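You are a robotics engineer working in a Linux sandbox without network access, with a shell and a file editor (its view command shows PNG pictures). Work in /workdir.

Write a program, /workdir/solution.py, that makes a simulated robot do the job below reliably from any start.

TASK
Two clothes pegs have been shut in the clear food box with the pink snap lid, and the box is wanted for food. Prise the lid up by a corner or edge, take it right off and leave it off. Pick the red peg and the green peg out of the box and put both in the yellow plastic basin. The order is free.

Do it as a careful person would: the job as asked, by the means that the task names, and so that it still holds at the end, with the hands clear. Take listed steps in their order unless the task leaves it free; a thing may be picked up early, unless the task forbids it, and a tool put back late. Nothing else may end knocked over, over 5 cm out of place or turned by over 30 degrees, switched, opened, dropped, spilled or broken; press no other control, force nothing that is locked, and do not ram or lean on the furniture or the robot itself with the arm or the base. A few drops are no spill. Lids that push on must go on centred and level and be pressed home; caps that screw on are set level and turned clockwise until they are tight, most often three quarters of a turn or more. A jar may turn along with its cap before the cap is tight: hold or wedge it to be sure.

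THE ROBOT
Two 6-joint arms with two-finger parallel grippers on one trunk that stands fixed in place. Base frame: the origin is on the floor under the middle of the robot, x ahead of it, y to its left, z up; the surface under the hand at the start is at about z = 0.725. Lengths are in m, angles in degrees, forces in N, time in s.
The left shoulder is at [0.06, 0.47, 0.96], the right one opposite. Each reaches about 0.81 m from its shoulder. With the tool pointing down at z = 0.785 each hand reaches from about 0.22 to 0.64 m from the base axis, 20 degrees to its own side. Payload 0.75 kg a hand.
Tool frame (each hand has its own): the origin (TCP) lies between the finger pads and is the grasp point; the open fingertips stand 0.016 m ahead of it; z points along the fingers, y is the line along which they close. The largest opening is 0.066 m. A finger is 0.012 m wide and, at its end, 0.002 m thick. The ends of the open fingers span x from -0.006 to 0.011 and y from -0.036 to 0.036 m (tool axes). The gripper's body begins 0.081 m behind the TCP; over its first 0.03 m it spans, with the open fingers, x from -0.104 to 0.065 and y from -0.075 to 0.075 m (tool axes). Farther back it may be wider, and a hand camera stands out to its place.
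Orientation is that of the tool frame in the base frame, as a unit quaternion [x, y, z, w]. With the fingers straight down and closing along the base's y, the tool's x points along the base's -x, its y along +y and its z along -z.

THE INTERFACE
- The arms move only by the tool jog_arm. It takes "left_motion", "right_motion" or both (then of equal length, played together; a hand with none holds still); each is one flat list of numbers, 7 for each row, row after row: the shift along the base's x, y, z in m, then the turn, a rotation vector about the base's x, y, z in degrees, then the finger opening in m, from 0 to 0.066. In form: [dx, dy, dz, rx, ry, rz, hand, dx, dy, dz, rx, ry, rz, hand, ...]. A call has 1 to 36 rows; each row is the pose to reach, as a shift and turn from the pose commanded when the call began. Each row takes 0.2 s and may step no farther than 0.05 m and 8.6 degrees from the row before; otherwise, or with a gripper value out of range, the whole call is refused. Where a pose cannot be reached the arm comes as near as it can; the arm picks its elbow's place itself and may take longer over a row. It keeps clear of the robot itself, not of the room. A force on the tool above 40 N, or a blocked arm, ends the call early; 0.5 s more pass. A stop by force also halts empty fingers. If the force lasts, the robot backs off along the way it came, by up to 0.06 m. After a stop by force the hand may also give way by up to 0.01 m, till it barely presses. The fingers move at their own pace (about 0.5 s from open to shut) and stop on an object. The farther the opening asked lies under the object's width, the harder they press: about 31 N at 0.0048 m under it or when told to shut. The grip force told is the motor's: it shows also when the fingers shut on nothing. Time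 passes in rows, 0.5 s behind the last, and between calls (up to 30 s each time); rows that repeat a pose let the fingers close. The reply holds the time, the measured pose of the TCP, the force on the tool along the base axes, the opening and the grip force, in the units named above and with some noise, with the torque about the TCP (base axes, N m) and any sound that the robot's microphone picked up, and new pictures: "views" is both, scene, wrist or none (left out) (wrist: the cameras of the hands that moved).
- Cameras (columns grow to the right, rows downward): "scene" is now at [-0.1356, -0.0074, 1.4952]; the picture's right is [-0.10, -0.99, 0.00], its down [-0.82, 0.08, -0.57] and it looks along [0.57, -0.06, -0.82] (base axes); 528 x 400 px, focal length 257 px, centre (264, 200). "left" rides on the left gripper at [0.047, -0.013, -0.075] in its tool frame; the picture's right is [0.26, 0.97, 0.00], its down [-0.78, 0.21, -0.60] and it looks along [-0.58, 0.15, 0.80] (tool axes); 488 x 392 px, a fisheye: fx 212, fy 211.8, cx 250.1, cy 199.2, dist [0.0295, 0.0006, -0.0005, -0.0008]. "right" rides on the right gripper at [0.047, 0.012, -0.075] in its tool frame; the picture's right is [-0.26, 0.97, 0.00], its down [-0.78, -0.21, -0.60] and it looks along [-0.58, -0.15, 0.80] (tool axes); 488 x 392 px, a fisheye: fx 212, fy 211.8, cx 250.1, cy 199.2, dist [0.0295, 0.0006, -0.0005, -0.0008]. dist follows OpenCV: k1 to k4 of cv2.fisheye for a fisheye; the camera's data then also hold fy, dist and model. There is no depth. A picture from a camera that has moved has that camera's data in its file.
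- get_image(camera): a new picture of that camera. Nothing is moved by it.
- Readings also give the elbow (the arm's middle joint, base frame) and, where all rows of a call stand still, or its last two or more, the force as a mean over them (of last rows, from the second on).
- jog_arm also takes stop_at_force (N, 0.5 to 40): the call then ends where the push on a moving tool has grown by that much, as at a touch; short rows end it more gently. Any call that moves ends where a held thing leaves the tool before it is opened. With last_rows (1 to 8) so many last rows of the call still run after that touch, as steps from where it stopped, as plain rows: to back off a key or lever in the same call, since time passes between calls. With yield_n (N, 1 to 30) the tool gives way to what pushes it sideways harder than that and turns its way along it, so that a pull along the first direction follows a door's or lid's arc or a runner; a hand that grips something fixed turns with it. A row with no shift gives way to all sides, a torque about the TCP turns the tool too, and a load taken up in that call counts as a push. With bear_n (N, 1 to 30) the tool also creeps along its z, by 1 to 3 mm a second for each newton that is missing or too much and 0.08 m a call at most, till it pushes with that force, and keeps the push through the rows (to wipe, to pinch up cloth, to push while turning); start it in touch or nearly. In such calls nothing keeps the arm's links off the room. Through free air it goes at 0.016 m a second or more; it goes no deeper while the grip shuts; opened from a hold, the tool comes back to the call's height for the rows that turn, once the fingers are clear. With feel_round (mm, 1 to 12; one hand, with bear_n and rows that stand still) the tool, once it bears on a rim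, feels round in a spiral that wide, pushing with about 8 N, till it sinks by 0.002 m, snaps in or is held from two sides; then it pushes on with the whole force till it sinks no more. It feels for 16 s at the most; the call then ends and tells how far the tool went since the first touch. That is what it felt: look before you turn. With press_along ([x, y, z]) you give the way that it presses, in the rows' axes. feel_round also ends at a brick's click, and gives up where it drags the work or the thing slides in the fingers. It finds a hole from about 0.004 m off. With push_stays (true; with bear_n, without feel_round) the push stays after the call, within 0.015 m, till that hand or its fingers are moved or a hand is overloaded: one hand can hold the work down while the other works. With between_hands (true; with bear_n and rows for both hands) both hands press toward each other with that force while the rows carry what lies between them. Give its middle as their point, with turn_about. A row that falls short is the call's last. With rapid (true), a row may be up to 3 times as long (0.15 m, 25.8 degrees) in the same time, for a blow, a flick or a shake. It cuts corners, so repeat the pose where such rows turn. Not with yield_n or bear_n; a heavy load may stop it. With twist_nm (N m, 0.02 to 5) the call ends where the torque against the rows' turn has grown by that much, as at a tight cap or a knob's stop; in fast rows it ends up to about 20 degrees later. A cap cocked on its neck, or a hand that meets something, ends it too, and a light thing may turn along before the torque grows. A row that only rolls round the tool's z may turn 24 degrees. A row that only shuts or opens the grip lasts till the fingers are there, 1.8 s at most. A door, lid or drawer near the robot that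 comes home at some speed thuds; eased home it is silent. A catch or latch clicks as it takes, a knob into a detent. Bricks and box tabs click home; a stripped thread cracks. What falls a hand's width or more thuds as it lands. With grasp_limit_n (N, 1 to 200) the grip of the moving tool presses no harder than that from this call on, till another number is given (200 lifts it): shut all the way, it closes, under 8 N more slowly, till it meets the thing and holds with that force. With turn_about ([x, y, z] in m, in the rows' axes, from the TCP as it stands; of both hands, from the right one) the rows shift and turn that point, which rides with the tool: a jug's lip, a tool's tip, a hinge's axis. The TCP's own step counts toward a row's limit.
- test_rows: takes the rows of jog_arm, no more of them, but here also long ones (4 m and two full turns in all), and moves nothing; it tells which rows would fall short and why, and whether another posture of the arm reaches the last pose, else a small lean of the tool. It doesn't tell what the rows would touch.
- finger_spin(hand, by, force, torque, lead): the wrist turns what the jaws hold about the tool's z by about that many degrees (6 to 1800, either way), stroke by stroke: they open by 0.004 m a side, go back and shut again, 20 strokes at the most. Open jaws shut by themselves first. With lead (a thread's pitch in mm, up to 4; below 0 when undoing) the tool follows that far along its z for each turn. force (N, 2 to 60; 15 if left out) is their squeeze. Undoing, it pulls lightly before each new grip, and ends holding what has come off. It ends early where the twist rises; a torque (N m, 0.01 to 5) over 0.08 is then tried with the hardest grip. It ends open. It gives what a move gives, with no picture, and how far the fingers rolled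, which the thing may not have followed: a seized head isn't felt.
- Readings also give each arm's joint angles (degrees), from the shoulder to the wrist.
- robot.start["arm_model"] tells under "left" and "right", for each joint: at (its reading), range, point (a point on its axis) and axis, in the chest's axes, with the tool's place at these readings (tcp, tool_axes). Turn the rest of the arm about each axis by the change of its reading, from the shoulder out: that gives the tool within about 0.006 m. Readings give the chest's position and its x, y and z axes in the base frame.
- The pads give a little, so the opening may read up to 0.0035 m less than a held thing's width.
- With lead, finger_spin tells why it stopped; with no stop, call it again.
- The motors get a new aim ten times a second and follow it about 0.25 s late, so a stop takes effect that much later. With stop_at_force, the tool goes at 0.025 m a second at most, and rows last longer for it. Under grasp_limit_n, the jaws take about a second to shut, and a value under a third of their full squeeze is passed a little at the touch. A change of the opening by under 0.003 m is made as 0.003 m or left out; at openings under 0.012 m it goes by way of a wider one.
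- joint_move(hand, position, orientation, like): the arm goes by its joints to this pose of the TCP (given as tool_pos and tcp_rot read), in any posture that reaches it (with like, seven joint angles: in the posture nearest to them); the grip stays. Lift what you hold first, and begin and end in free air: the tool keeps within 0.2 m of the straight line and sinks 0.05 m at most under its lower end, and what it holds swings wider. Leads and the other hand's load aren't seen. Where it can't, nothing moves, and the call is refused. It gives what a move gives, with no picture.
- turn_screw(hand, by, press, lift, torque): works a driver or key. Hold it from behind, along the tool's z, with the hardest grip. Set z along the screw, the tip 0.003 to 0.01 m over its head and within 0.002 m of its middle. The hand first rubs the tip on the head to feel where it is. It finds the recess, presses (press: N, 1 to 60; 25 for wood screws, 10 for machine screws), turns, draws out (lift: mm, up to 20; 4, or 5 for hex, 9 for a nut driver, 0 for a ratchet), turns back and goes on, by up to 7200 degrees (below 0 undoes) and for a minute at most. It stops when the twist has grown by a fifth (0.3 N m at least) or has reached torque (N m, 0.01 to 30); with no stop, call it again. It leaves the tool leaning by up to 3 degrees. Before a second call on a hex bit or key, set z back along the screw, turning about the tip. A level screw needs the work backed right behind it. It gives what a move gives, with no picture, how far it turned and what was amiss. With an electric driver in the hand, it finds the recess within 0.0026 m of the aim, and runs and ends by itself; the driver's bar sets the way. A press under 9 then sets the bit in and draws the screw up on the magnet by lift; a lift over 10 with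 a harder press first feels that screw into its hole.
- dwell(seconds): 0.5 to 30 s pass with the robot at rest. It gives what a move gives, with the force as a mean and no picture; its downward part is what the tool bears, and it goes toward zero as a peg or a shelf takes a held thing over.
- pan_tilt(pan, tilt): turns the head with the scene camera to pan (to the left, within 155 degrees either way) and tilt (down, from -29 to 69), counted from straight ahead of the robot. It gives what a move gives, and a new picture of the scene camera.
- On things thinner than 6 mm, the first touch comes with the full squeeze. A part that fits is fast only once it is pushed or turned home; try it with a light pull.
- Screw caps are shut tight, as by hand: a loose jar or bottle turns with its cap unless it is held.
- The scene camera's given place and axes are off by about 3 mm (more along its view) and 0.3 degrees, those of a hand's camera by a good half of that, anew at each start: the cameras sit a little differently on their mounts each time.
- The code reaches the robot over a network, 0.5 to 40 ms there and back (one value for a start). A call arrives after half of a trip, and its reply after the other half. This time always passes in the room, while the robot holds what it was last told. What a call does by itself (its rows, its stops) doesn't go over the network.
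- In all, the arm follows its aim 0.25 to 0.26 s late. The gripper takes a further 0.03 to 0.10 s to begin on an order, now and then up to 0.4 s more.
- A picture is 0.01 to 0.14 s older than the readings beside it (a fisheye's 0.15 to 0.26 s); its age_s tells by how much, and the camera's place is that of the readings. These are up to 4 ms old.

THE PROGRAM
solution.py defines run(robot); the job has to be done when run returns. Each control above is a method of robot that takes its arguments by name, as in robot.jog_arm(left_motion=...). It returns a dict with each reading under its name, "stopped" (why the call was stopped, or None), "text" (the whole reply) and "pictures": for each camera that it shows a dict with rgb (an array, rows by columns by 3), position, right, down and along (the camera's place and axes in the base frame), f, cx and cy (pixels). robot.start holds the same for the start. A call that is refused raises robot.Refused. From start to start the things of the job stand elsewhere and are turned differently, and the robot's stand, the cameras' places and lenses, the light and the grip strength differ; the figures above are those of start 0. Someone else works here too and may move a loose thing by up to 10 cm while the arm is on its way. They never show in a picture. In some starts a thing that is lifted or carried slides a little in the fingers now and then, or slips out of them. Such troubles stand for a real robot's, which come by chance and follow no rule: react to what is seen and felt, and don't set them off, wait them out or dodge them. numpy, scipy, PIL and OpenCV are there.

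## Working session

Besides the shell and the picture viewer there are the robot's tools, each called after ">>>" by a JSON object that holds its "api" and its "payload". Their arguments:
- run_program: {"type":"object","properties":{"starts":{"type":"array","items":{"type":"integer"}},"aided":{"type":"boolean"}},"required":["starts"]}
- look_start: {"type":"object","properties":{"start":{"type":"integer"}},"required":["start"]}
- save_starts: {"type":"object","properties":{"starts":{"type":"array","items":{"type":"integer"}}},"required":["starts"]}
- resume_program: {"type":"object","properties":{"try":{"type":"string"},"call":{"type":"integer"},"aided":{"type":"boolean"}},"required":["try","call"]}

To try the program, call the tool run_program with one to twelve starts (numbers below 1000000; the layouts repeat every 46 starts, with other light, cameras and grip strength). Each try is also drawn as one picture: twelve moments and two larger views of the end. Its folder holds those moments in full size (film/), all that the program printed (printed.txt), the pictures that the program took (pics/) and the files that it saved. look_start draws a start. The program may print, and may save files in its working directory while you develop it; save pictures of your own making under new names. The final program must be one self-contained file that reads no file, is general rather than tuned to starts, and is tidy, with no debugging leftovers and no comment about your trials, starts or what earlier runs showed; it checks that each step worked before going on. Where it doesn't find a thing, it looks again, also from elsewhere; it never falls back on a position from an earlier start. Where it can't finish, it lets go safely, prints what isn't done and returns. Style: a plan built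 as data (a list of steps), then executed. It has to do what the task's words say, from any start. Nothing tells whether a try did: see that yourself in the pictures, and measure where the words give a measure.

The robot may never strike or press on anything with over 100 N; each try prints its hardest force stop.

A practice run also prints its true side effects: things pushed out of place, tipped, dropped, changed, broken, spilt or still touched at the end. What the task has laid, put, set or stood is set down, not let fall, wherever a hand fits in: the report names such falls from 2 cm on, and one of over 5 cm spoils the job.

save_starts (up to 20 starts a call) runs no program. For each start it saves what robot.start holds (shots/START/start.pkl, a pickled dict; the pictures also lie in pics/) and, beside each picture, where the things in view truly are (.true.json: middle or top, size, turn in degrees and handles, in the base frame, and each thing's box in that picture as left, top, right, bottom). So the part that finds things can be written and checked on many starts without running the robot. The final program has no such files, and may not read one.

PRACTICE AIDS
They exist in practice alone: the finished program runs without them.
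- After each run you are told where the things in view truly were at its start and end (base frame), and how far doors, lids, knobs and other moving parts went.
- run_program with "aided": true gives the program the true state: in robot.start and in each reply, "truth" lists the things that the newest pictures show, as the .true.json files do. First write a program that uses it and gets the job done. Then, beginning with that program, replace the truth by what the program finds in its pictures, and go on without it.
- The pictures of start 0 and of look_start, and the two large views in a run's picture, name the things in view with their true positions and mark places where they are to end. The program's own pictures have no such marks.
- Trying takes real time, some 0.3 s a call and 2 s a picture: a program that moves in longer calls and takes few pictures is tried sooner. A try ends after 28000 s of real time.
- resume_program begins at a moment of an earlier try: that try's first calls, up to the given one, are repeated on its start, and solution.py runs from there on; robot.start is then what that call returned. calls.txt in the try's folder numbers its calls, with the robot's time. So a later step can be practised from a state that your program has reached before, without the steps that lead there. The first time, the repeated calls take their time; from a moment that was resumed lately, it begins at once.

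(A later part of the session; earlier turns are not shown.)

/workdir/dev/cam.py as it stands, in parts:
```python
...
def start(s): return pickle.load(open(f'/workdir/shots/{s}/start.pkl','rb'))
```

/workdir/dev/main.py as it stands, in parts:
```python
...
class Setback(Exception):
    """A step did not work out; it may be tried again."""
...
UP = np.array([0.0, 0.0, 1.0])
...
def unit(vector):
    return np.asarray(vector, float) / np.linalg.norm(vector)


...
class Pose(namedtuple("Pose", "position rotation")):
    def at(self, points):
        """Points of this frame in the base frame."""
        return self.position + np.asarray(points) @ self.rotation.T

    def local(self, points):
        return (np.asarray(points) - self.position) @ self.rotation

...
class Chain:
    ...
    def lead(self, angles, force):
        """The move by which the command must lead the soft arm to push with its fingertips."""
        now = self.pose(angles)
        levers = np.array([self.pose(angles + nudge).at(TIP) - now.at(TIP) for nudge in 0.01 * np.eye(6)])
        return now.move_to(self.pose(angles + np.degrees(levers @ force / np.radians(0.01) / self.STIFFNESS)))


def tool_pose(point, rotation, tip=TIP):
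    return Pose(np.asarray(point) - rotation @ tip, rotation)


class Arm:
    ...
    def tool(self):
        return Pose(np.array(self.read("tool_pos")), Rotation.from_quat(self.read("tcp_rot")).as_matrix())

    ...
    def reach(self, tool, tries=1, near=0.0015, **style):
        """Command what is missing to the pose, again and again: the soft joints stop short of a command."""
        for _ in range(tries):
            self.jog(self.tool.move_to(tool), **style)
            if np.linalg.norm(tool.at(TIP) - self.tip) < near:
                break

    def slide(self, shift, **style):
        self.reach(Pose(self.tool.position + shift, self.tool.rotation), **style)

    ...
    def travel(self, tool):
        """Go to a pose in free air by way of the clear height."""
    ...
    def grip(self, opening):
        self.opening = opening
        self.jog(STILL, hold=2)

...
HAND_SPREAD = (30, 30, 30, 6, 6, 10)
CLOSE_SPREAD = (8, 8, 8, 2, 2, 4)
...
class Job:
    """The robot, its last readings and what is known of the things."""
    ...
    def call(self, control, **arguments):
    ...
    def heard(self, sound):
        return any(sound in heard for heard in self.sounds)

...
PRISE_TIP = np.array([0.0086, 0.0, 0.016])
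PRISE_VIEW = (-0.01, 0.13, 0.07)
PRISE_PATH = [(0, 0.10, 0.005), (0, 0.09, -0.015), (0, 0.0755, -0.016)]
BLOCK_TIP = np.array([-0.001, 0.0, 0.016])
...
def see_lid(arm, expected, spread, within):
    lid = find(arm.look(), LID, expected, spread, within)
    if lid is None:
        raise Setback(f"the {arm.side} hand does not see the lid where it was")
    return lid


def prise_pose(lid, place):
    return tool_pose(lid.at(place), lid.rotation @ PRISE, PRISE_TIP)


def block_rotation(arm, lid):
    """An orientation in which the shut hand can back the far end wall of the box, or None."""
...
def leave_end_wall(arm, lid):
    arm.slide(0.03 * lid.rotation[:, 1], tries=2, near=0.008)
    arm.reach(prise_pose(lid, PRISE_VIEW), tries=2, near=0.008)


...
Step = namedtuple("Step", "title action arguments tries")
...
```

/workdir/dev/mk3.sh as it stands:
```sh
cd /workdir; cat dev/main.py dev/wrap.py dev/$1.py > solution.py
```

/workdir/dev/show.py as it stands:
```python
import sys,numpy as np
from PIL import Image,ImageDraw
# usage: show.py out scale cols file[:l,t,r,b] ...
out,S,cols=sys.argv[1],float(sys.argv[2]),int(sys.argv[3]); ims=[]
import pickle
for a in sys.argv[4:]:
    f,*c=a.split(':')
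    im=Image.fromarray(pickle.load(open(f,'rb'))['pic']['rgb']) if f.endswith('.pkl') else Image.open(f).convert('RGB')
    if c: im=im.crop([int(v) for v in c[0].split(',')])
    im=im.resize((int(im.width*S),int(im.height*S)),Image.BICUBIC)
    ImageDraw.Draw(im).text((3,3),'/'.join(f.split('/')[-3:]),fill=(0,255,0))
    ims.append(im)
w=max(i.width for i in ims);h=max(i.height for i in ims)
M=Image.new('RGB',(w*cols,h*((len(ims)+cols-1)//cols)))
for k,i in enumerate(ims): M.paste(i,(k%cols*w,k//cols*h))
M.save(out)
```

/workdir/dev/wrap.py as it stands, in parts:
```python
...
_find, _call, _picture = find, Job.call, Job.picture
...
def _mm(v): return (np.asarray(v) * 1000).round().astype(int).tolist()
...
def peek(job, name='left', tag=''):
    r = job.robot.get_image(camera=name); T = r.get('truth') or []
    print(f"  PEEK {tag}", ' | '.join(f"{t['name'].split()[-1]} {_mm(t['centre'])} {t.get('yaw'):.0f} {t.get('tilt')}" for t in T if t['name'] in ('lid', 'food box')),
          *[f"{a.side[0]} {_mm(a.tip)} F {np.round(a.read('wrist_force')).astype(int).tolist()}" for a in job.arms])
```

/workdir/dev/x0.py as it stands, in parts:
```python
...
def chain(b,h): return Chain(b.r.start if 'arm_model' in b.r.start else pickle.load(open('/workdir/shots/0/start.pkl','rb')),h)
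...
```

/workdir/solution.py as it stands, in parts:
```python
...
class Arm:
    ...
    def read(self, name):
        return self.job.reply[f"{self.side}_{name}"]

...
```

View /workdir/dev/m0.png

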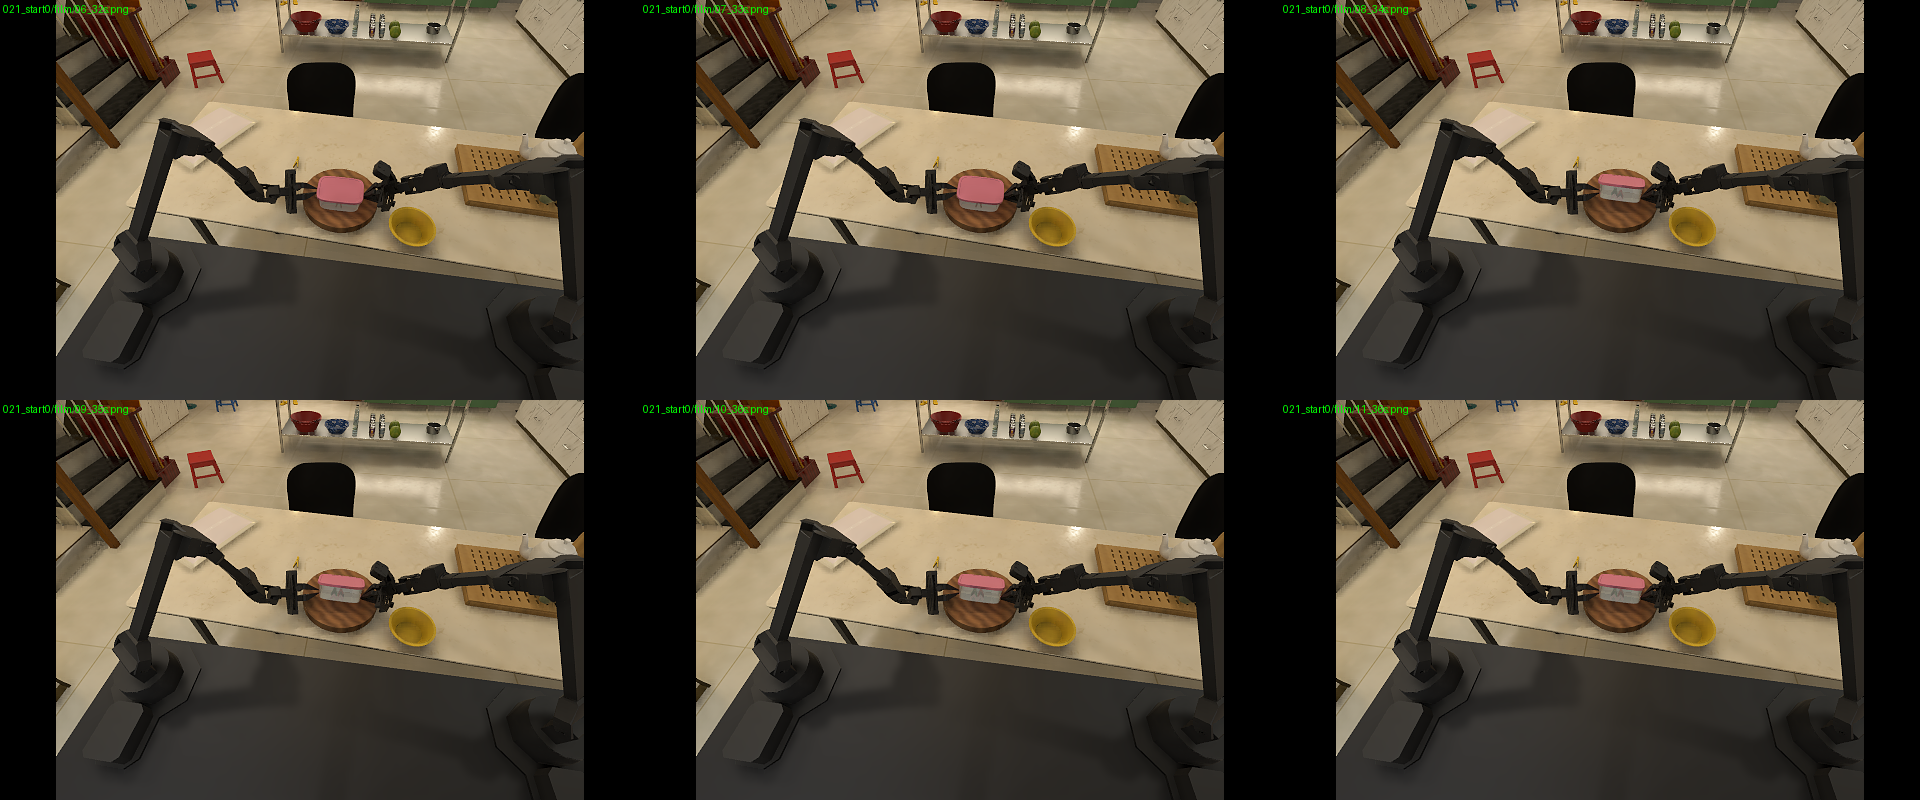

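```bash
cd /workdir && cat > dev/f3.py <<'EOF'

BLOCK_PATH = [(-0.02, -0.12, 0.09), (-0.01, -0.11, 0.035), (0, -0.09, -0.016), (0, -0.074, -0.017)]
def prise_lid(job):
    left, right = job.arms
    block = block_rotation(right, job.lid)
    if block is None: raise Setback('far')
    left.opening, right.opening = 0.008, 0
    left.travel(prise_pose(job.lid, PRISE_VIEW))
    right.travel(tool_pose(job.lid.at(BLOCK_PATH[0]), block, BLOCK_TIP))
    lid, far_view = (see_lid(arm, job.lid, HAND_SPREAD, 0.05) for arm in job.arms)
    right.reach(tool_pose(far_view.at(BLOCK_PATH[1]), block, BLOCK_TIP), tries=2, near=0.005)
    far_view = see_lid(right, far_view, CLOSE_SPREAD, 0.02)
    for place in BLOCK_PATH[2:]:
        right.reach(tool_pose(far_view.at(place), block, BLOCK_TIP), tries=2, near=0.003, pace=0.015)
    for place in PRISE_PATH:
        lid = see_lid(left, lid, HAND_SPREAD, 0.02)
        left.reach(prise_pose(lid, place), tries=2, near=0.003, pace=0.012)
    push = 14 * unit(lid.rotation[:, 1] * [1, 1, 0])
    leads = [arm.chain.lead(arm.angles, force - 2 * UP) for arm, force in ((left, -push), (right, push))]
    def lead_both(sign):
        job.call("jog_arm", **{f"{arm.side}_motion": np.ravel([[*(sign * lead * k / 4), arm.opening] for k in (1, 2, 3, 4)]).tolist() for arm, lead in zip(job.arms, leads)})
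    peek(job, tag='touch')
    lead_both(1)
    lid = see_lid(left, lid, HAND_SPREAD, 0.04)
    print('PEEK tips', _mm(lid.local(left.tool.at(PRISE_TIP))), (left.tool.rotation[:, 1] @ lid.rotation).round(2), _mm(far_view.local(right.tool.at(BLOCK_TIP))), 'play', left.play, right.play)
    peek(job, tag='squeezed')
    left.grip(0.04)
    peek(job, tag=f'opened {job.heard("pop")}')
    lead_both(-1)
    right.slide(-0.02 * far_view.rotation[:, 1])
    leave_end_wall(left, lid)
    peek(job, tag='off')
PLAN = [Step("find", survey, (), 1), Step("prise", prise_lid, (), 1)]
EOF
cat >> dev/wrap.py <<'EOF'
import builtins as _b
def print(*a, **k):
    with open('log.txt', 'a') as f: _b.print(*a, file=f)
    if not str(a[0]).startswith(('[', '  ', 'PEEK')): _b.print(*a)
EOF
sh dev/mk3.sh f3
```

```text
(no output)
```

>>> {"api": "run_program", "payload": {"starts": [0,1,2,3,4,5], "aided": true}}

```text
start 0: the program ran to its end; ended at 38 s after 39 calls; force stops 0; side effects: none; picture: runs/026_start0/film.png
truly, at the start (base frame, m): food box middle [0.45, 0.02, 0.789], turned 90.0 degrees; plastic basin middle [0.364, -0.228, 0.751], turned -159.0 degrees; lid middle [0.45, 0.02, 0.816], turned 90.0 degrees; round chopping board middle [0.47, 0.02, 0.742], turned 90.0 degrees; clothes peg middle [0.651, 0.214, 0.73], turned 90.0 degrees; clothes peg jaw middle [0.651, 0.225, 0.73], turned to -0.0 degrees (shut 0.0, open 26.0)
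truly, at the end (base frame, m): food box middle [0.453, 0.021, 0.789], turned 91.0 degrees; clothes peg middle [0.444, 0.016, 0.769], turned 90.0 degrees; plastic basin middle [0.364, -0.228, 0.751], turned -159.0 degrees; lid middle [0.453, 0.021, 0.816], turned 91.0 degrees; clothes peg jaw middle [0.444, 0.026, 0.769], turned to -0.0 degrees (shut 0.0, open 26.0); round chopping board middle [0.47, 0.02, 0.742], turned 90.0 degrees; clothes peg middle [0.651, 0.214, 0.73], turned 90.0 degrees; clothes peg jaw middle [0.651, 0.225, 0.73], turned to -0.0 degrees (shut 0.0, open 26.0)
truly, parts that move: clothes peg jaw turns from 0 (shut) to 26 (open) degrees: -0 at the start, -0 to -0 on the way, -0 at the end; clothes peg jaw turns from 0 (shut) to 26 (open) degrees: -0 at the start, -0 to -0 on the way, -0 at the end; clothes peg jaw turns from 0 (shut) to 26 (open) degrees: -0 at the start, -0 to -0 on the way, -0 at the end
Done: the lid is off and both pegs are in the basin.

start 1: the program ran to its end; ended at 38 s after 39 calls; force stops 0; side effects: none; picture: runs/026_start1/film.png
truly, at the start (base frame, m): food box middle [0.408, 0.1, 0.789], turned 90.0 degrees; plastic basin middle [0.443, -0.183, 0.751], turned 169.0 degrees; lid middle [0.408, 0.1, 0.816], turned 90.0 degrees; round chopping board middle [0.428, 0.1, 0.742], turned 90.0 degrees; clothes peg middle [0.609, 0.294, 0.73], turned 90.0 degrees; clothes peg jaw middle [0.609, 0.305, 0.73], turned to -0.0 degrees (shut 0.0, open 26.0)
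truly, at the end (base frame, m): food box middle [0.454, 0.108, 0.789], turned 90.0 degrees; clothes peg middle [0.452, 0.102, 0.769], turned 90.0 degrees; plastic basin middle [0.443, -0.183, 0.751], turned 169.0 degrees; round chopping board middle [0.428, 0.1, 0.742], turned 90.0 degrees; lid middle [0.454, 0.108, 0.816], turned 90.0 degrees; clothes peg middle [0.609, 0.294, 0.73], turned 90.0 degrees; clothes peg jaw middle [0.609, 0.305, 0.73], turned to -0.0 degrees (shut 0.0, open 26.0)
truly, parts that move: clothes peg jaw turns from 0 (shut) to 26 (open) degrees: -0 at the start, -0 to -0 on the way, -0 at the end; clothes peg jaw turns from 0 (shut) to 26 (open) degrees: -0 at the start, -0 to -0 on the way, -0 at the end; clothes peg jaw turns from 0 (shut) to 26 (open) degrees: -0 at the start, -0 to -0 on the way, -0 at the end; clothes peg jaw turns from 0 (shut) to 26 (open) degrees: -0 at the start, -0 to -0 on the way, -0 at the end; clothes peg jaw turns from 0 (shut) to 26 (open) degrees: -0 at the start, -0 to -0 on the way, -0 at the end; clothes peg jaw turns from 0 (shut) to 26 (open) degrees: -0 at the start, -0 to -0 on the way, -0 at the end; clothes peg jaw turns from 0 (shut) to 26 (open) degrees: -0 at the start, -0 to -0 on the way, -0 at the end; clothes peg jaw turns from 0 (shut) to 26 (open) degrees: -0 at the start, -0 to -0 on the way, -0 at the end
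Done: the lid is off and both pegs are in the basin.

start 2: the program ran to its end; ended at 32 s after 32 calls; force stops 0; side effects: food box tipped; food box was pushed out of place; food box is still touched; picture: runs/026_start2/film.png
truly, at the start (base frame, m): food box middle [0.4, 0.109, 0.789], turned 90.0 degrees; plastic basin middle [0.384, -0.127, 0.751], turned -9.0 degrees; lid middle [0.4, 0.109, 0.816], turned 90.0 degrees; round chopping board middle [0.42, 0.109, 0.742], turned 90.0 degrees; clothes peg middle [0.601, 0.303, 0.73], turned 90.0 degrees; clothes peg jaw middle [0.601, 0.314, 0.73], turned to -0.0 degrees (shut 0.0, open 26.0); tea cup middle [0.501, -0.519, 0.781], turned 90.0 degrees; tea tray middle [0.615, -0.45, 0.742], turned 87.0 degrees
truly, at the end (base frame, m): food box middle [0.418, 0.112, 0.815], turned 80.0 degrees; clothes peg middle [0.414, 0.106, 0.789], turned 81.0 degrees; plastic basin middle [0.384, -0.127, 0.751], turned -9.0 degrees; clothes peg middle [0.417, 0.128, 0.79], turned 79.0 degrees; clothes peg jaw middle [0.419, 0.138, 0.791], turned to -0.0 degrees (shut 0.0, open 26.0); lid middle [0.437, 0.108, 0.834], turned 80.0 degrees; round chopping board middle [0.42, 0.109, 0.742], turned 90.0 degrees
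truly, parts that move: clothes peg jaw turns from 0 (shut) to 26 (open) degrees: -0 at the start, -0 to -0 on the way, -0 at the end; clothes peg jaw turns from 0 (shut) to 26 (open) degrees: -0 at the start, -0 to -0 on the way, -0 at the end; clothes peg jaw turns from 0 (shut) to 26 (open) degrees: -0 at the start, -0 to -0 on the way, -0 at the end; clothes peg jaw turns from 0 (shut) to 26 (open) degrees: -0 at the start, -0 to -0 on the way, -0 at the end; clothes peg jaw turns from 0 (shut) to 26 (open) degrees: -0 at the start, -0 to -0 on the way, -0 at the end
prise: the left hand does not see the lid where it was
Not done: prise

start 3: the program ran to its end; ended at 40 s after 40 calls; force stops 0; side effects: none; picture: runs/026_start3/film.png
truly, at the start (base frame, m): food box middle [0.486, 0.05, 0.789], turned 90.0 degrees; plastic basin middle [0.524, -0.233, 0.751], turned 70.0 degrees; lid middle [0.486, 0.05, 0.816], turned 90.0 degrees; round chopping board middle [0.506, 0.05, 0.742], turned 90.0 degrees
truly, at the end (base frame, m): food box middle [0.491, 0.051, 0.789], turned 88.0 degrees; clothes peg middle [0.482, 0.045, 0.769], turned 88.0 degrees; plastic basin middle [0.524, -0.233, 0.751], turned 70.0 degrees; lid middle [0.491, 0.051, 0.816], turned 88.0 degrees; clothes peg jaw middle [0.482, 0.056, 0.769], turned to -0.0 degrees (shut 0.0, open 26.0); round chopping board middle [0.506, 0.05, 0.742], turned 90.0 degrees; clothes peg middle [0.687, 0.244, 0.73], turned 90.0 degrees; clothes peg jaw middle [0.687, 0.255, 0.73], turned to -0.0 degrees (shut 0.0, open 26.0)
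truly, parts that move: clothes peg jaw turns from 0 (shut) to 26 (open) degrees: -0 at the start, -0 to -0 on the way, -0 at the end; clothes peg jaw turns from 0 (shut) to 26 (open) degrees: -0 at the start, -0 to -0 on the way, -0 at the end; clothes peg jaw turns from 0 (shut) to 26 (open) degrees: -0 at the start, -0 to -0 on the way, -0 at the end
Done: the lid is off and both pegs are in the basin.

start 4: the program ran to its end; ended at 38 s after 39 calls; force stops 0; side effects: none; picture: runs/026_start4/film.png
truly, at the start (base frame, m): food box middle [0.4, 0.079, 0.789], turned 90.0 degrees; plastic basin middle [0.579, -0.194, 0.751], turned 103.0 degrees; lid middle [0.4, 0.079, 0.816], turned 90.0 degrees; clothes peg middle [0.601, 0.273, 0.73], turned 90.0 degrees; clothes peg jaw middle [0.601, 0.284, 0.73], turned to -0.0 degrees (shut 0.0, open 26.0); round chopping board middle [0.42, 0.079, 0.742], turned 90.0 degrees
truly, at the end (base frame, m): food box middle [0.403, 0.088, 0.789], turned 90.0 degrees; clothes peg middle [0.394, 0.083, 0.769], turned 89.0 degrees; plastic basin middle [0.579, -0.194, 0.751], turned 103.0 degrees; lid middle [0.403, 0.088, 0.816], turned 90.0 degrees; round chopping board middle [0.42, 0.079, 0.742], turned 90.0 degrees; clothes peg middle [0.601, 0.273, 0.73], turned 90.0 degrees; clothes peg jaw middle [0.601, 0.284, 0.73], turned to -0.0 degrees (shut 0.0, open 26.0)
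truly, parts that move: clothes peg jaw turns from 0 (shut) to 26 (open) degrees: -0 at the start, -0 to -0 on the way, -0 at the end
Done: the lid is off and both pegs are in the basin.

start 5: the program ran to its end; ended at 40 s after 41 calls; force stops 0; side effects: none; picture: runs/026_start5/film.png
truly, at the start (base frame, m): food box middle [0.526, 0.15, 0.789], turned 90.0 degrees; plastic basin middle [0.464, -0.134, 0.751], turned -150.0 degrees; lid middle [0.526, 0.15, 0.816], turned 90.0 degrees; round chopping board middle [0.546, 0.15, 0.742], turned 90.0 degrees
truly, at the end (base frame, m): food box middle [0.526, 0.155, 0.789], turned 89.0 degrees; clothes peg middle [0.517, 0.149, 0.769], turned 89.0 degrees; plastic basin middle [0.464, -0.134, 0.751], turned -150.0 degrees; lid middle [0.526, 0.155, 0.816], turned 89.0 degrees; clothes peg jaw middle [0.517, 0.16, 0.769], turned to -0.0 degrees (shut 0.0, open 26.0); round chopping board middle [0.546, 0.15, 0.742], turned 90.0 degrees; clothes peg middle [0.727, 0.344, 0.73], turned 90.0 degrees; clothes peg jaw middle [0.727, 0.355, 0.73], turned to -0.0 degrees (shut 0.0, open 26.0)
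truly, parts that move: clothes peg jaw turns from 0 (shut) to 26 (open) degrees: -0 at the start, -0 to -0 on the way, -0 at the end; clothes peg jaw turns from 0 (shut) to 26 (open) degrees: -0 at the start, -0 to -0 on the way, -0 at the end; clothes peg jaw turns from 0 (shut) to 26 (open) degrees: -0 at the start, -0 to -0 on the way, -0 at the end
Done: the lid is off and both pegs are in the basin.
```

```bash
cd /workdir && for d in runs/026_*; do echo $d; grep "PEEK" $d/log.txt | cut -c1-200; done
```

```text
runs/026_start0
  PEEK touch box [451, 23, 789] 91 0 | lid [451, 23, 816] 91 0 l [462, 102, 800] F [-8, 7, 7] r [452, -58, 795] F [-7, -7, 4]
PEEK tips [-1, 75, -19] [-0.73 -0.12 -0.67] [1, -74, -17] play [ 0.15  -0.412 -0.51 ] [ 0.15 -0.2  -0.65]
  PEEK squeezed box [452, 23, 789] 90 0 | lid [452, 23, 816] 90 0 l [463, 102, 797] F [-9, 17, 6] r [453, -58, 795] F [-6, -17, 7]
  PEEK opened False box [453, 22, 789] 90 0 | lid [453, 22, 816] 90 0 l [463, 102, 795] F [-8, 16, 6] r [454, -58, 795] F [-5, -15, 7]
  PEEK off box [453, 21, 789] 91 0 | lid [453, 21, 816] 91 0 l [451, 157, 889] F [10, -5, -12] r [452, -78, 793] F [13, 9, -10]
runs/026_start1
  PEEK touch box [408, 100, 789] 90 0 | lid [408, 100, 816] 90 0 l [426, 192, 793] F [-8, 5, 8] r [404, 25, 792] F [-6, -8, 5]
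PEEK tips [-38, 73, -15] [-0.74 -0.04 -0.68] [-9, -65, -18] play [ 0.033 -0.467 -0.454] [ 0.15  -0.428 -0.65 ]
  PEEK squeezed box [449, 100, 789] 96 0 | lid [449, 100, 816] 96 0 l [423, 184, 794] F [-7, 3, 5] r [395, 33, 793] F [-5, -7, 4]
  PEEK opened False box [455, 98, 792] 92 3 | lid [455, 97, 819] 92 3 l [423, 184, 794] F [0, 2, 6] r [395, 33, 793] F [-4, -5, 4]
  PEEK off box [454, 108, 789] 90 0 | lid [454, 108, 816] 90 0 l [441, 245, 883] F [10, -4, -11] r [403, 2, 788] F [9, 10, -10]
runs/026_start2
  PEEK touch box [400, 110, 789] 90 0 | lid [400, 110, 816] 90 0 l [398, 184, 795] F [-7, 7, 5] r [399, 32, 791] F [-5, -8, 4]
runs/026_start3
  PEEK touch box [487, 52, 789] 90 0 | lid [487, 52, 816] 90 0 l [488, 135, 785] F [-8, 5, 8] r [480, -20, 794] F [-8, -6, 4]
PEEK tips [-6, 75, -17] [-0.72 -0.16 -0.68] [-1, -72, -18] play [ 0.15  -0.271 -0.503] [ 0.001 -0.2   -0.65 ]
  PEEK squeezed box [491, 52, 789] 87 0 | lid [491, 52, 816] 87 0 l [489, 135, 783] F [-7, 12, 8] r [479, -19, 794] F [-4, -12, 5]
  PEEK opened False box [491, 52, 789] 87 0 | lid [491, 52, 816] 87 0 l [489, 135, 782] F [-5, 12, 6] r [480, -19, 794] F [-4, -12, 5]
  PEEK off box [491, 51, 789] 88 0 | lid [491, 51, 816] 88 0 l [492, 186, 874] F [10, -3, -9] r [480, -42, 793] F [11, 8, -9]
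runs/026_start4
  PEEK touch box [400, 83, 789] 90 0 | lid [400, 83, 816] 90 0 l [392, 152, 796] F [-8, 5, 9] r [414, -2, 806] F [-6, -6, 4]
PEEK tips [-1, 73, -16] [-0.73 -0.12 -0.68] [3, -71, -17] play [ 0.141 -0.375 -0.314] [ 0.15  -0.555 -0.316]
  PEEK squeezed box [401, 84, 789] 90 0 | lid [401, 84, 816] 90 0 l [393, 151, 796] F [-7, 12, 11] r [415, -1, 807] F [-4, -13, 6]
  PEEK opened False box [403, 84, 790] 89 1 | lid [402, 83, 818] 89 1 l [394, 151, 794] F [-4, 12, 6] r [415, -2, 807] F [-6, -16, 6]
  PEEK off box [403, 88, 789] 90 0 | lid [403, 88, 816] 90 0 l [388, 208, 885] F [8, -4, -11] r [415, -24, 801] F [9, 8, -10]
runs/026_start5
  PEEK touch box [526, 154, 789] 90 0 | lid [526, 154, 816] 90 0 l [536, 234, 804] F [-6, 3, 6] r [529, 75, 797] F [-14, -12, 5]
PEEK tips [0, 73, -19] [-0.73 -0.12 -0.67] [0, -72, -17] play [ 0.147 -0.313 -0.364] [ 0.124 -0.2   -0.65 ]
  PEEK squeezed box [525, 155, 789] 89 0 | lid [525, 155, 816] 89 0 l [535, 233, 799] F [-3, 11, 4] r [528, 77, 798] F [-20, -24, 7]
  PEEK opened False box [526, 154, 790] 89 0 | lid [526, 154, 817] 89 0 l [534, 232, 797] F [-4, 9, 4] r [529, 76, 798] F [-16, -23, 6]
  PEEK off box [526, 155, 789] 89 0 | lid [526, 155, 816] 89 0 l [524, 291, 888] F [12, 0, -9] r [527, 54, 789] F [23, 19, -10]
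```

```bash
cd /workdir && python - <<'EOF'
import sys; sys.path.insert(0,'dev'); import cam, numpy as np
S=cam.start(0)
def plain(x):
    if isinstance(x,dict): return {k:plain(v) for k,v in x.items()}
    return np.asarray(x).tolist()
with open('dev/wrap.py','a') as f:
    f.write(f"_MODEL = {plain(S['arm_model'])!r}\n")
    f.write('''_init = Job.__init__
def _resume_init(self, robot):
    if 'arm_model' not in robot.start:
        robot.start['arm_model'] = _MODEL
        robot.start.setdefault('chest position', [0, 0, 0.96]); robot.start.setdefault('chest axes', np.eye(3).tolist())
        robot.start['pictures'] = {n: robot.get_image(camera=n)['pictures'][n] for n in ('left', 'right', 'scene')}
    _init(self, robot)
Job.__init__ = _resume_init
''')
EOF
cat runs/026_start1/calls.txt | sed -n 26,42p; grep -n "" runs/026_start1/log.txt | sed -n 24,48p | cut -c1-170
```

```text
26 28.3 s get_image
27 29.6 s jog_arm
28 29.6 s get_image
29 30.9 s jog_arm
30 31.9 s jog_arm
31 31.9 s get_image
32 32.1 s get_image
33 33.7 s jog_arm
34 33.7 s get_image
35 35.0 s jog_arm
36 36.0 s jog_arm
37 36.9 s jog_arm
38 38.3 s jog_arm
39 38.3 s get_image
24:[22.9] look<see_lid l [0, 0, 0] -> [404, 226, 880] F [0, 0, 5] 0.0087 q   
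25:  PIC #5 left box [408, 100, 789] 90 0 | peg [399, 94, 769] 90 0 | basin [443, -183, 751] 169 0 | lid [408, 100, 816] 90 0 | peg [609, 294, 730] 90 0
26:   FIND #5 lid ([431, 117, 818], [-0.4, 0.5, 4.5], 'moved', [0, 0, 0]) 0.0
27:[24.9] prise_lid l [23, -10, -60] -> [424, 218, 819] F [-8, 3, 9] 0.0087 q   
28:[25.9] look<see_lid l [0, 0, 0] -> [424, 218, 819] F [-6, 2, 10] 0.0087 q   
29:  PIC #6 left box [408, 100, 789] 90 0 | peg [399, 94, 769] 90 0 | basin [443, -183, 751] 169 0 | lid [408, 100, 816] 90 0 | peg [609, 294, 730] 90 0
30:   FIND #6 lid ([431, 115, 814], [0.3, 0.0, 4.9], 'moved', [0, -1, -5]) 0.1
31:[27.4] prise_lid l [1, -12, -23] -> [426, 207, 796] F [-7, 4, 10] 0.0087 q   
32:[28.3] look<see_lid l [0, 0, 0] -> [427, 207, 795] F [-6, 3, 8] 0.0087 q   
33:  PIC #7 left box [408, 100, 789] 90 0 | peg [399, 94, 769] 90 0 | basin [443, -183, 751] 169 0 | lid [408, 100, 816] 90 0 | peg [609, 294, 730] 90 0
34:   FIND #7 lid ([430, 114, 813], [0.4, -0.1, 5.0], 'moved', [-1, -1, -1]) 0.1
35:[29.6] prise_lid l [0, -15, -4] -> [426, 192, 793] F [-8, 5, 8] 0.0087 q   
36:  PEEK touch box [408, 100, 789] 90 0 | lid [408, 100, 816] 90 0 l [426, 192, 793] F [-8, 5, 8] r [404, 25, 792] F [-6, -8, 5]
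37:[30.9] prise_lid<<module> l [-4, -8, 2] -> [423, 185, 794] F [-9, 4, 8] 0.0087 q   
38:[30.9] prise_lid<<module> r [-9, 10, 4] -> [394, 32, 791] F [-7, -10, 4] 0.0 q   
39:[31.9] look<see_lid l [0, 0, 0] -> [423, 184, 794] F [-7, 3, 5] 0.0087 q   
40:  PIC #8 left box [449, 100, 789] 96 0 | peg [448, 93, 769] 96 0 | basin [443, -183, 751] 169 0 | lid [449, 100, 816] 96 0 | peg [609, 294, 730] 90 0
41:   FIND #8 lid ([469, 116, 813], [0.2, -0.1, 9.9], 'moved', [40, 2, 0]) 0.1
42:PEEK tips [-38, 73, -15] [-0.74 -0.04 -0.68] [-9, -65, -18] play [ 0.033 -0.467 -0.454] [ 0.15  -0.428 -0.65 ]
43:  PEEK squeezed box [449, 100, 789] 96 0 | lid [449, 100, 816] 96 0 l [423, 184, 794] F [-7, 3, 5] r [395, 33, 793] F [-5, -7, 4]
44:[33.7] grip<prise_lid l [0, 0, 0] -> [423, 184, 794] F [0, 2, 6] 0.0397 q   
45:  PEEK opened False box [455, 98, 792] 92 3 | lid [455, 97, 819] 92 3 l [423, 184, 794] F [0, 2, 6] r [395, 33, 793] F [-4, -5, 4]
46:[35.0] prise_lid<<module> l [4, 8, -2] -> [427, 189, 793] F [-3, 0, 8] 0.0397 q   
47:[35.0] prise_lid<<module> r [9, -10, -4] -> [403, 28, 793] F [-4, -4, 5] 0.0 q   
48:[36.0] slide<prise_lid r [2, -21, 14] -> [404, 4, 787] F [11, 12, -10] 0.0 q   
```

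```bash
cd /workdir && cat > dev/f4.py <<'EOF'

def run(robot):
    job = Job(robot); left, right = job.arms
    left.opening, right.opening = 0.008, 0
    push = 14 * np.array([0, 1., 0])
    leads = [arm.chain.lead(arm.angles, force - 2 * UP) for arm, force in ((left, -push), (right, push))]
    for k in range(10):
        _call(job, "jog_arm", **{f"{arm.side}_motion": np.ravel([[*(lead / 8), arm.opening]]).tolist() for arm, lead in zip(job.arms, leads)})
        peek(job, tag=f'{k} {np.round(left.tip*1000,1)} {np.round(right.tip*1000,1)}')
        job.robot.get_image(camera='right')
EOF
sh dev/mk3.sh f4
```

```text
(no output)
```

>>> {"api": "resume_program", "payload": {"try": "026_start1", "call": 28, "aided": true}}

```text
start 1: the program ran to its end; ended at 38 s after 30 calls; force stops 0; side effects: food box was pushed out of place; food box is still touched; picture: runs/027_start1/film.png
truly, at the start (base frame, m): food box middle [0.408, 0.1, 0.789], turned 90.0 degrees; plastic basin middle [0.443, -0.183, 0.751], turned 169.0 degrees; lid middle [0.408, 0.1, 0.816], turned 90.0 degrees; round chopping board middle [0.428, 0.1, 0.742], turned 90.0 degrees; clothes peg middle [0.609, 0.294, 0.73], turned 90.0 degrees; clothes peg jaw middle [0.609, 0.305, 0.73], turned to -0.0 degrees (shut 0.0, open 26.0)
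truly, at the end (base frame, m): food box middle [0.435, 0.1, 0.808], turned 89.0 degrees; clothes peg middle [0.44, 0.093, 0.784], turned 93.0 degrees; plastic basin middle [0.443, -0.183, 0.751], turned 169.0 degrees; clothes peg middle [0.44, 0.113, 0.783], turned 89.0 degrees; clothes peg jaw middle [0.44, 0.124, 0.783], turned to -0.0 degrees (shut 0.0, open 26.0); clothes peg jaw middle [0.439, 0.103, 0.784], turned to -0.0 degrees (shut 0.0, open 26.0); lid middle [0.447, 0.101, 0.833], turned 89.0 degrees; round chopping board middle [0.428, 0.1, 0.742], turned 90.0 degrees
truly, parts that move: clothes peg jaw turns from 0 (shut) to 26 (open) degrees: -0 at the start, -0 to -0 on the way, -0 at the end; clothes peg jaw turns from 0 (shut) to 26 (open) degrees: -0 at the start, -0 to -0 on the way, -0 at the end; clothes peg jaw turns from 0 (shut) to 26 (open) degrees: -0 at the start, -0 to -0 on the way, -0 at the end; clothes peg jaw turns from 0 (shut) to 26 (open) degrees: -0 at the start, -0 to -0 on the way, -0 at the end; clothes peg jaw turns from 0 (shut) to 26 (open) degrees: -0 at the start, -0 to -0 on the way, -0 at the end; clothes peg jaw turns from 0 (shut) to 26 (open) degrees: -0 at the start, -0 to -0 on the way, -0 at the end; clothes peg jaw turns from 0 (shut) to 26 (open) degrees: -0 at the start, -0 to -0 on the way, -0 at the end; clothes peg jaw turns from 0 (shut) to 26 (open) degrees: -0 at the start, -0 to -0 on the way, -0 at the end
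```

```bash
cd /workdir && cat runs/027_*/log.txt | cut -c1-220; ls runs/027_*/pics | grep png
```

```text
  PEEK 0 [426.5 191.9 792.8] [403.5  24.6 791.1] box [408, 100, 789] 90 0 | lid [408, 100, 816] 90 0 l [426, 192, 793] F [-6, 6, 6] r [403, 25, 791] F [-9, -13, 5]
  PEEK 1 [426.6 191.8 792. ] [403.8  24.6 791. ] box [408, 100, 789] 90 0 | lid [408, 100, 816] 90 0 l [427, 192, 792] F [-5, 6, 9] r [404, 25, 791] F [-5, -10, 4]
  PEEK 2 [427.1 191.7 792.1] [402.9  25.  790.3] box [411, 100, 790] 90 1 | lid [411, 100, 818] 90 1 l [427, 192, 792] F [-6, 9, 8] r [403, 25, 790] F [-8, -13, 6]
  PEEK 3 [426.2 190.9 792.2] [402.9  25.4 790.5] box [427, 100, 792] 90 4 | lid [429, 100, 820] 90 4 l [426, 191, 792] F [-7, 6, 8] r [403, 25, 791] F [-6, -11, 6]
  PEEK 4 [425.5 189.1 792.2] [400.8  27.1 790.6] box [429, 100, 803] 89 19 | lid [438, 100, 829] 89 19 l [426, 189, 792] F [-2, 6, 6] r [401, 27, 791] F [-6, -10, 4]
  PEEK 5 [424.7 188.2 792.3] [400.2  27.8 790.7] box [433, 100, 808] 90 27 | lid [446, 100, 832] 90 27 l [425, 188, 792] F [-8, 7, 8] r [400, 28, 791] F [-10, -14, 5]
  PEEK 6 [425.  188.2 792.3] [400.3  28.  790.8] box [434, 100, 808] 90 28 | lid [446, 101, 832] 90 28 l [425, 188, 792] F [-6, 8, 7] r [400, 28, 791] F [-8, -14, 4]
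  PEEK 7 [425.8 188.6 792.3] [400.5  28.5 791.5] box [434, 100, 808] 90 28 | lid [447, 101, 833] 90 28 l [426, 189, 792] F [-6, 7, 6] r [400, 28, 792] F [-6, -13, 5]
  PEEK 8 [425.5 188.6 792.3] [400.7  28.5 791.6] box [434, 100, 808] 90 28 | lid [447, 101, 833] 90 28 l [426, 189, 792] F [-3, 9, 4] r [401, 28, 792] F [-7, -15, 4]
  PEEK 9 [426.1 188.7 792.2] [400.7  28.7 791.6] box [435, 100, 808] 89 28 | lid [447, 101, 833] 89 28 l [426, 189, 792] F [-2, 11, 4] r [401, 29, 792] F [-5, -14, 5]
034_left.png
036_left.png
037_right.png
039_left.png
040_right.png
042_left.png
043_right.png
046_left.png
047_right.png
049_left.png
050_right.png
052_left.png
053_right.png
055_left.png
056_right.png
058_left.png
059_right.png
061_left.png
062_right.png
064_left.png
065_right.png
```

```bash
cd /workdir && cat > dev/f4.py <<'EOF'

def run(robot):
    job = Job(robot); left, right = job.arms
    left.opening, right.opening = LO, RO
    _call(job, "jog_arm", **{f"{arm.side}_motion": [0, 0, 0, 0, 0, 0, arm.opening] * 2 for arm in job.arms})
    peek(job, tag='start')
    push = 14 * np.array([0, 1., 0])
    leads = [arm.chain.lead(arm.angles, force - 2 * UP) for arm, force in ((left, -push), (right, push))]
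    for k in range(9):
        _call(job, "jog_arm", **{f"{arm.side}_motion": np.ravel([[*(lead / 7), arm.opening]]).tolist() for arm, lead in zip(job.arms, leads)})
        peek(job, tag=f'{k} {np.round(left.tip*1000,1)} {np.round(right.tip*1000,1)} {left.read("opening")} {right.read("opening")}')
EOF
sh dev/mk3.sh f4; echo "LO, RO = 0.008, 0.014" >> solution.py; cd runs/027_start1/pics; python /workdir/dev/show.py /workdir/dev/m0.png 2 3 040_right.png:120,60,380,260 046_left.png:120,60,380,260 047_right.png:120,60,380,260 050_right.png:120,60,380,260 065_right.png:120,60,380,260 064_left.png:120,60,380,260
```

```text
(no output)
```

>>> {"api": "resume_program", "payload": {"try": "026_start1", "call": 28, "aided": true}}

```text
start 1: the program ran to its end; ended at 38 s after 20 calls; force stops 0; side effects: food box is still touched; food box/cap is still touched; picture: runs/028_start1/film.png
truly, at the start (base frame, m): food box middle [0.408, 0.1, 0.789], turned 90.0 degrees; plastic basin middle [0.443, -0.183, 0.751], turned 169.0 degrees; lid middle [0.408, 0.1, 0.816], turned 90.0 degrees; round chopping board middle [0.428, 0.1, 0.742], turned 90.0 degrees; clothes peg middle [0.609, 0.294, 0.73], turned 90.0 degrees; clothes peg jaw middle [0.609, 0.305, 0.73], turned to -0.0 degrees (shut 0.0, open 26.0)
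truly, at the end (base frame, m): food box middle [0.453, 0.101, 0.789], turned 83.0 degrees; clothes peg middle [0.468, 0.092, 0.769], turned 88.0 degrees; plastic basin middle [0.443, -0.183, 0.751], turned 169.0 degrees; clothes peg middle [0.471, 0.114, 0.769], turned 85.0 degrees; clothes peg jaw middle [0.471, 0.124, 0.769], turned to -0.0 degrees (shut 0.0, open 26.0); lid middle [0.453, 0.101, 0.816], turned 83.0 degrees; round chopping board middle [0.428, 0.1, 0.742], turned 90.0 degrees; clothes peg jaw middle [0.469, 0.102, 0.769], turned to -0.0 degrees (shut 0.0, open 26.0)
truly, parts that move: clothes peg jaw turns from 0 (shut) to 26 (open) degrees: -0 at the start, -0 to -0 on the way, -0 at the end; clothes peg jaw turns from 0 (shut) to 26 (open) degrees: -0 at the start, -0 to -0 on the way, -0 at the end; clothes peg jaw turns from 0 (shut) to 26 (open) degrees: -0 at the start, -0 to -0 on the way, -0 at the end; clothes peg jaw turns from 0 (shut) to 26 (open) degrees: -0 at the start, -0 to -0 on the way, -0 at the end; clothes peg jaw turns from 0 (shut) to 26 (open) degrees: -0 at the start, -0 to -0 on the way, -0 at the end; clothes peg jaw turns from 0 (shut) to 26 (open) degrees: -0 at the start, -0 to -0 on the way, -0 at the end; clothes peg jaw turns from 0 (shut) to 26 (open) degrees: -0 at the start, -0 to -0 on the way, -0 at the end; clothes peg jaw turns from 0 (shut) to 26 (open) degrees: -0 at the start, -0 to -0 on the way, -0 at the end
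```

```bash
cd /workdir && cat runs/028_*/log.txt | cut -c1-220
```

```text
  PEEK start box [408, 100, 789] 90 0 | lid [408, 100, 816] 90 0 l [427, 192, 793] F [-7, 5, 8] r [403, 24, 791] F [-8, -9, 5]
  PEEK 0 [426.8 191.9 792.8] [403.3  24.1 790.3] 0.0087 0.0141 box [408, 100, 789] 90 0 | lid [408, 100, 816] 90 0 l [427, 192, 793] F [-5, 6, 6] r [403, 24, 790] F [-9, -11, 6]
  PEEK 1 [426.8 191.8 792. ] [403.   24.3 790.2] 0.0087 0.0141 box [408, 100, 789] 88 0 | lid [408, 100, 816] 88 0 l [427, 192, 792] F [-6, 6, 9] r [403, 24, 790] F [-9, -11, 4]
  PEEK 2 [426.4 191.4 792. ] [403.   24.5 790.2] 0.0087 0.0141 box [413, 99, 791] 88 2 | lid [414, 99, 818] 88 2 l [426, 191, 792] F [-9, 7, 8] r [403, 25, 790] F [-9, -13, 5]
  PEEK 3 [425.5 189.1 792.2] [401.8  25.9 790.5] 0.0087 0.0141 box [423, 99, 802] 88 17 | lid [431, 99, 828] 88 17 l [426, 189, 792] F [-4, 7, 7] r [402, 26, 790] F [-11, -14, 5]
  PEEK 4 [424.4 187.2 792.3] [398.5  28.8 790.7] 0.0087 0.0141 box [440, 100, 802] 89 19 | lid [449, 100, 828] 89 19 l [424, 187, 792] F [-5, 4, 7] r [398, 29, 791] F [-6, -9, 4]
  PEEK 5 [422.8 185.1 792.3] [396.7  31.2 791.3] 0.0087 0.0141 box [451, 100, 789] 87 0 | lid [451, 100, 817] 87 0 l [423, 185, 792] F [-4, 3, 7] r [397, 31, 791] F [-9, -13, 4]
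  PEEK 6 [421.4 182.9 792.4] [395.5  32.8 792.9] 0.0087 0.0141 box [453, 101, 789] 85 0 | lid [453, 101, 816] 85 0 l [421, 183, 792] F [-5, 4, 7] r [396, 33, 793] F [-8, -10, 5]
  PEEK 7 [420.7 182.3 792.2] [394.2  33.9 792.7] 0.0087 0.0141 box [453, 101, 789] 84 0 | lid [453, 101, 816] 84 0 l [421, 182, 792] F [-7, 4, 5] r [394, 34, 793] F [-7, -9, 3]
  PEEK 8 [419.7 181.3 792.2] [393.   35.  792.6] 0.0087 0.0141 box [453, 101, 789] 83 0 | lid [453, 101, 816] 83 0 l [420, 181, 792] F [-7, 4, 6] r [393, 35, 793] F [-5, -8, 2]
```

View /workdir/dev/m0.png

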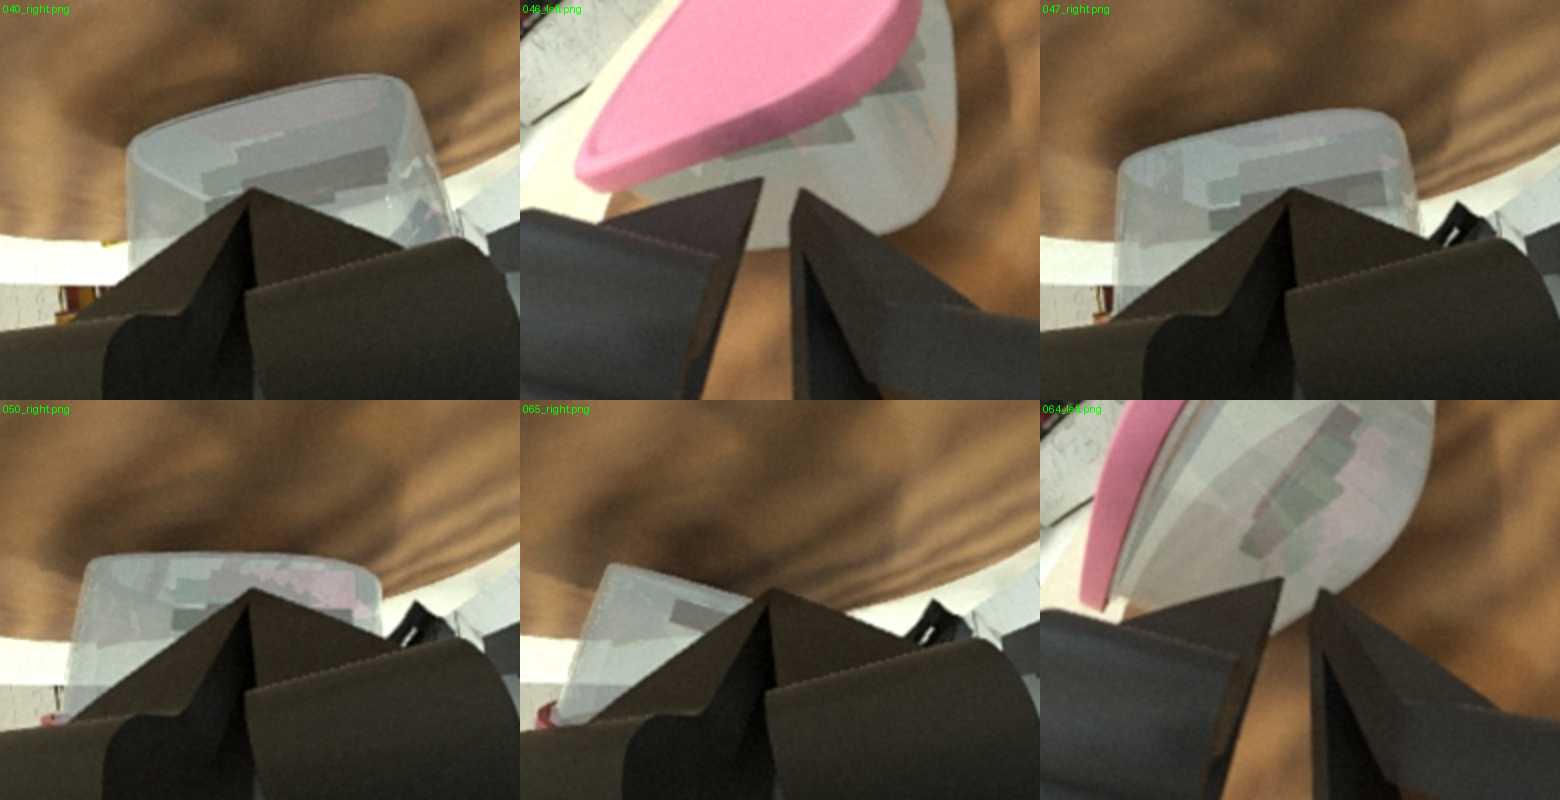

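```bash
cd /workdir && cat > dev/f4.py <<'EOF'

def run(robot):
    job = Job(robot); left, right = job.arms
    left.opening, right.opening = 0.008, 0
    push = N * np.array([0, 1., 0])
    leads = [arm.chain.lead(arm.angles, force - D * UP) for arm, force in ((left, -push), (right, push))]
    _call(job, "jog_arm", **{f"{arm.side}_motion": np.ravel([[*(lead * (k + 1) / ROWS), arm.opening] for k in range(ROWS)]).tolist() for arm, lead in zip(job.arms, leads)})
    for k in range(4):
        peek(job, tag=f'{k} {np.round(left.tip*1000,1)} {np.round(right.tip*1000,1)} {left.read("opening")} {right.read("opening")}')
        _call(job, "dwell", seconds=1)
    left.grip(0.055)
    peek(job, tag=f'opened {job.heard("pop")}')
EOF
sh dev/mk3.sh f4; echo "N, D, ROWS = 22, 5, 1" >> solution.py
```

```text
(no output)
```

>>> {"api": "resume_program", "payload": {"try": "026_start1", "call": 28, "aided": true}}

```text
start 1: the program ran to its end; ended at 38 s after 11 calls; force stops 0; side effects: food box tipped; food box was pushed out of place; food box is still touched; board is still touched; picture: runs/029_start1/film.png
truly, at the start (base frame, m): food box middle [0.408, 0.1, 0.789], turned 90.0 degrees; plastic basin middle [0.443, -0.183, 0.751], turned 169.0 degrees; lid middle [0.408, 0.1, 0.816], turned 90.0 degrees; round chopping board middle [0.428, 0.1, 0.742], turned 90.0 degrees; clothes peg middle [0.609, 0.294, 0.73], turned 90.0 degrees; clothes peg jaw middle [0.609, 0.305, 0.73], turned to -0.0 degrees (shut 0.0, open 26.0)
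truly, at the end (base frame, m): food box middle [0.448, 0.097, 0.814], turned 70.0 degrees; clothes peg middle [0.447, 0.092, 0.788], turned 72.0 degrees; plastic basin middle [0.443, -0.183, 0.751], turned 169.0 degrees; clothes peg middle [0.454, 0.112, 0.791], turned 70.0 degrees; clothes peg jaw middle [0.458, 0.122, 0.793], turned to -0.0 degrees (shut 0.0, open 26.0); clothes peg jaw middle [0.45, 0.102, 0.79], turned to -0.0 degrees (shut 0.0, open 26.0); lid middle [0.463, 0.089, 0.836], turned 70.0 degrees; round chopping board middle [0.428, 0.1, 0.742], turned 90.0 degrees; clothes peg jaw middle [0.609, 0.305, 0.73], turned to -0.0 degrees (shut 0.0, open 26.0)
truly, parts that move: clothes peg jaw turns from 0 (shut) to 26 (open) degrees: -0 at the start, -0 to -0 on the way, -0 at the end; clothes peg jaw turns from 0 (shut) to 26 (open) degrees: -0 at the start, -0 to -0 on the way, -0 at the end; clothes peg jaw turns from 0 (shut) to 26 (open) degrees: -0 at the start, -0 to -0 on the way, -0 at the end; clothes peg jaw turns from 0 (shut) to 26 (open) degrees: -0 at the start, -0 to -0 on the way, -0 at the end; clothes peg jaw turns from 0 (shut) to 26 (open) degrees: -0 at the start, -0 to -0 on the way, -0 at the end; clothes peg jaw turns from 0 (shut) to 26 (open) degrees: -0 at the start, -0 to -0 on the way, -0 at the end; clothes peg jaw turns from 0 (shut) to 26 (open) degrees: -0 at the start, -0 to -0 on the way, -0 at the end; clothes peg jaw turns from 0 (shut) to 26 (open) degrees: -0 at the start, -0 to -0 on the way, -0 at the end
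```

```bash
cd /workdir && cat runs/029_*/log.txt | cut -c1-220
```

```text
  PEEK 0 [418.  180.4 791.1] [390.4  36.  792.4] 0.0087 0.0 box [464, 97, 816] 87 64 | lid [489, 96, 828] 87 64 l [418, 180, 791] F [-8, 4, 7] r [390, 36, 792] F [-10, -12, 6]
  PEEK 1 [417.6 179.5 791.2] [390.4  36.6 792.6] 0.0087 0.0 box [438, 99, 811] 86 36 | lid [454, 98, 833] 86 36 l [418, 180, 791] F [-6, 4, 6] r [390, 37, 793] F [-8, -10, 5]
  PEEK 2 [417.9 179.3 791.2] [390.6  36.9 792.8] 0.0087 0.0 box [438, 99, 811] 86 36 | lid [454, 98, 833] 86 36 l [418, 179, 791] F [-6, 3, 4] r [391, 37, 793] F [-7, -10, 6]
  PEEK 3 [418.1 179.1 791.2] [390.8  37.1 792.9] 0.0087 0.0 box [438, 99, 811] 86 36 | lid [455, 98, 833] 86 36 l [418, 179, 791] F [-5, 3, 6] r [391, 37, 793] F [-6, -8, 5]
[38.4] grip<<module> l [0, 0, 0] -> [421, 180, 794] F [-2, 5, 8] 0.0536 q   
  PEEK opened False box [448, 97, 814] 70 38 | lid [463, 89, 836] 70 38 l [421, 180, 794] F [-2, 5, 8] r [390, 38, 793] F [-4, -6, 4]
```

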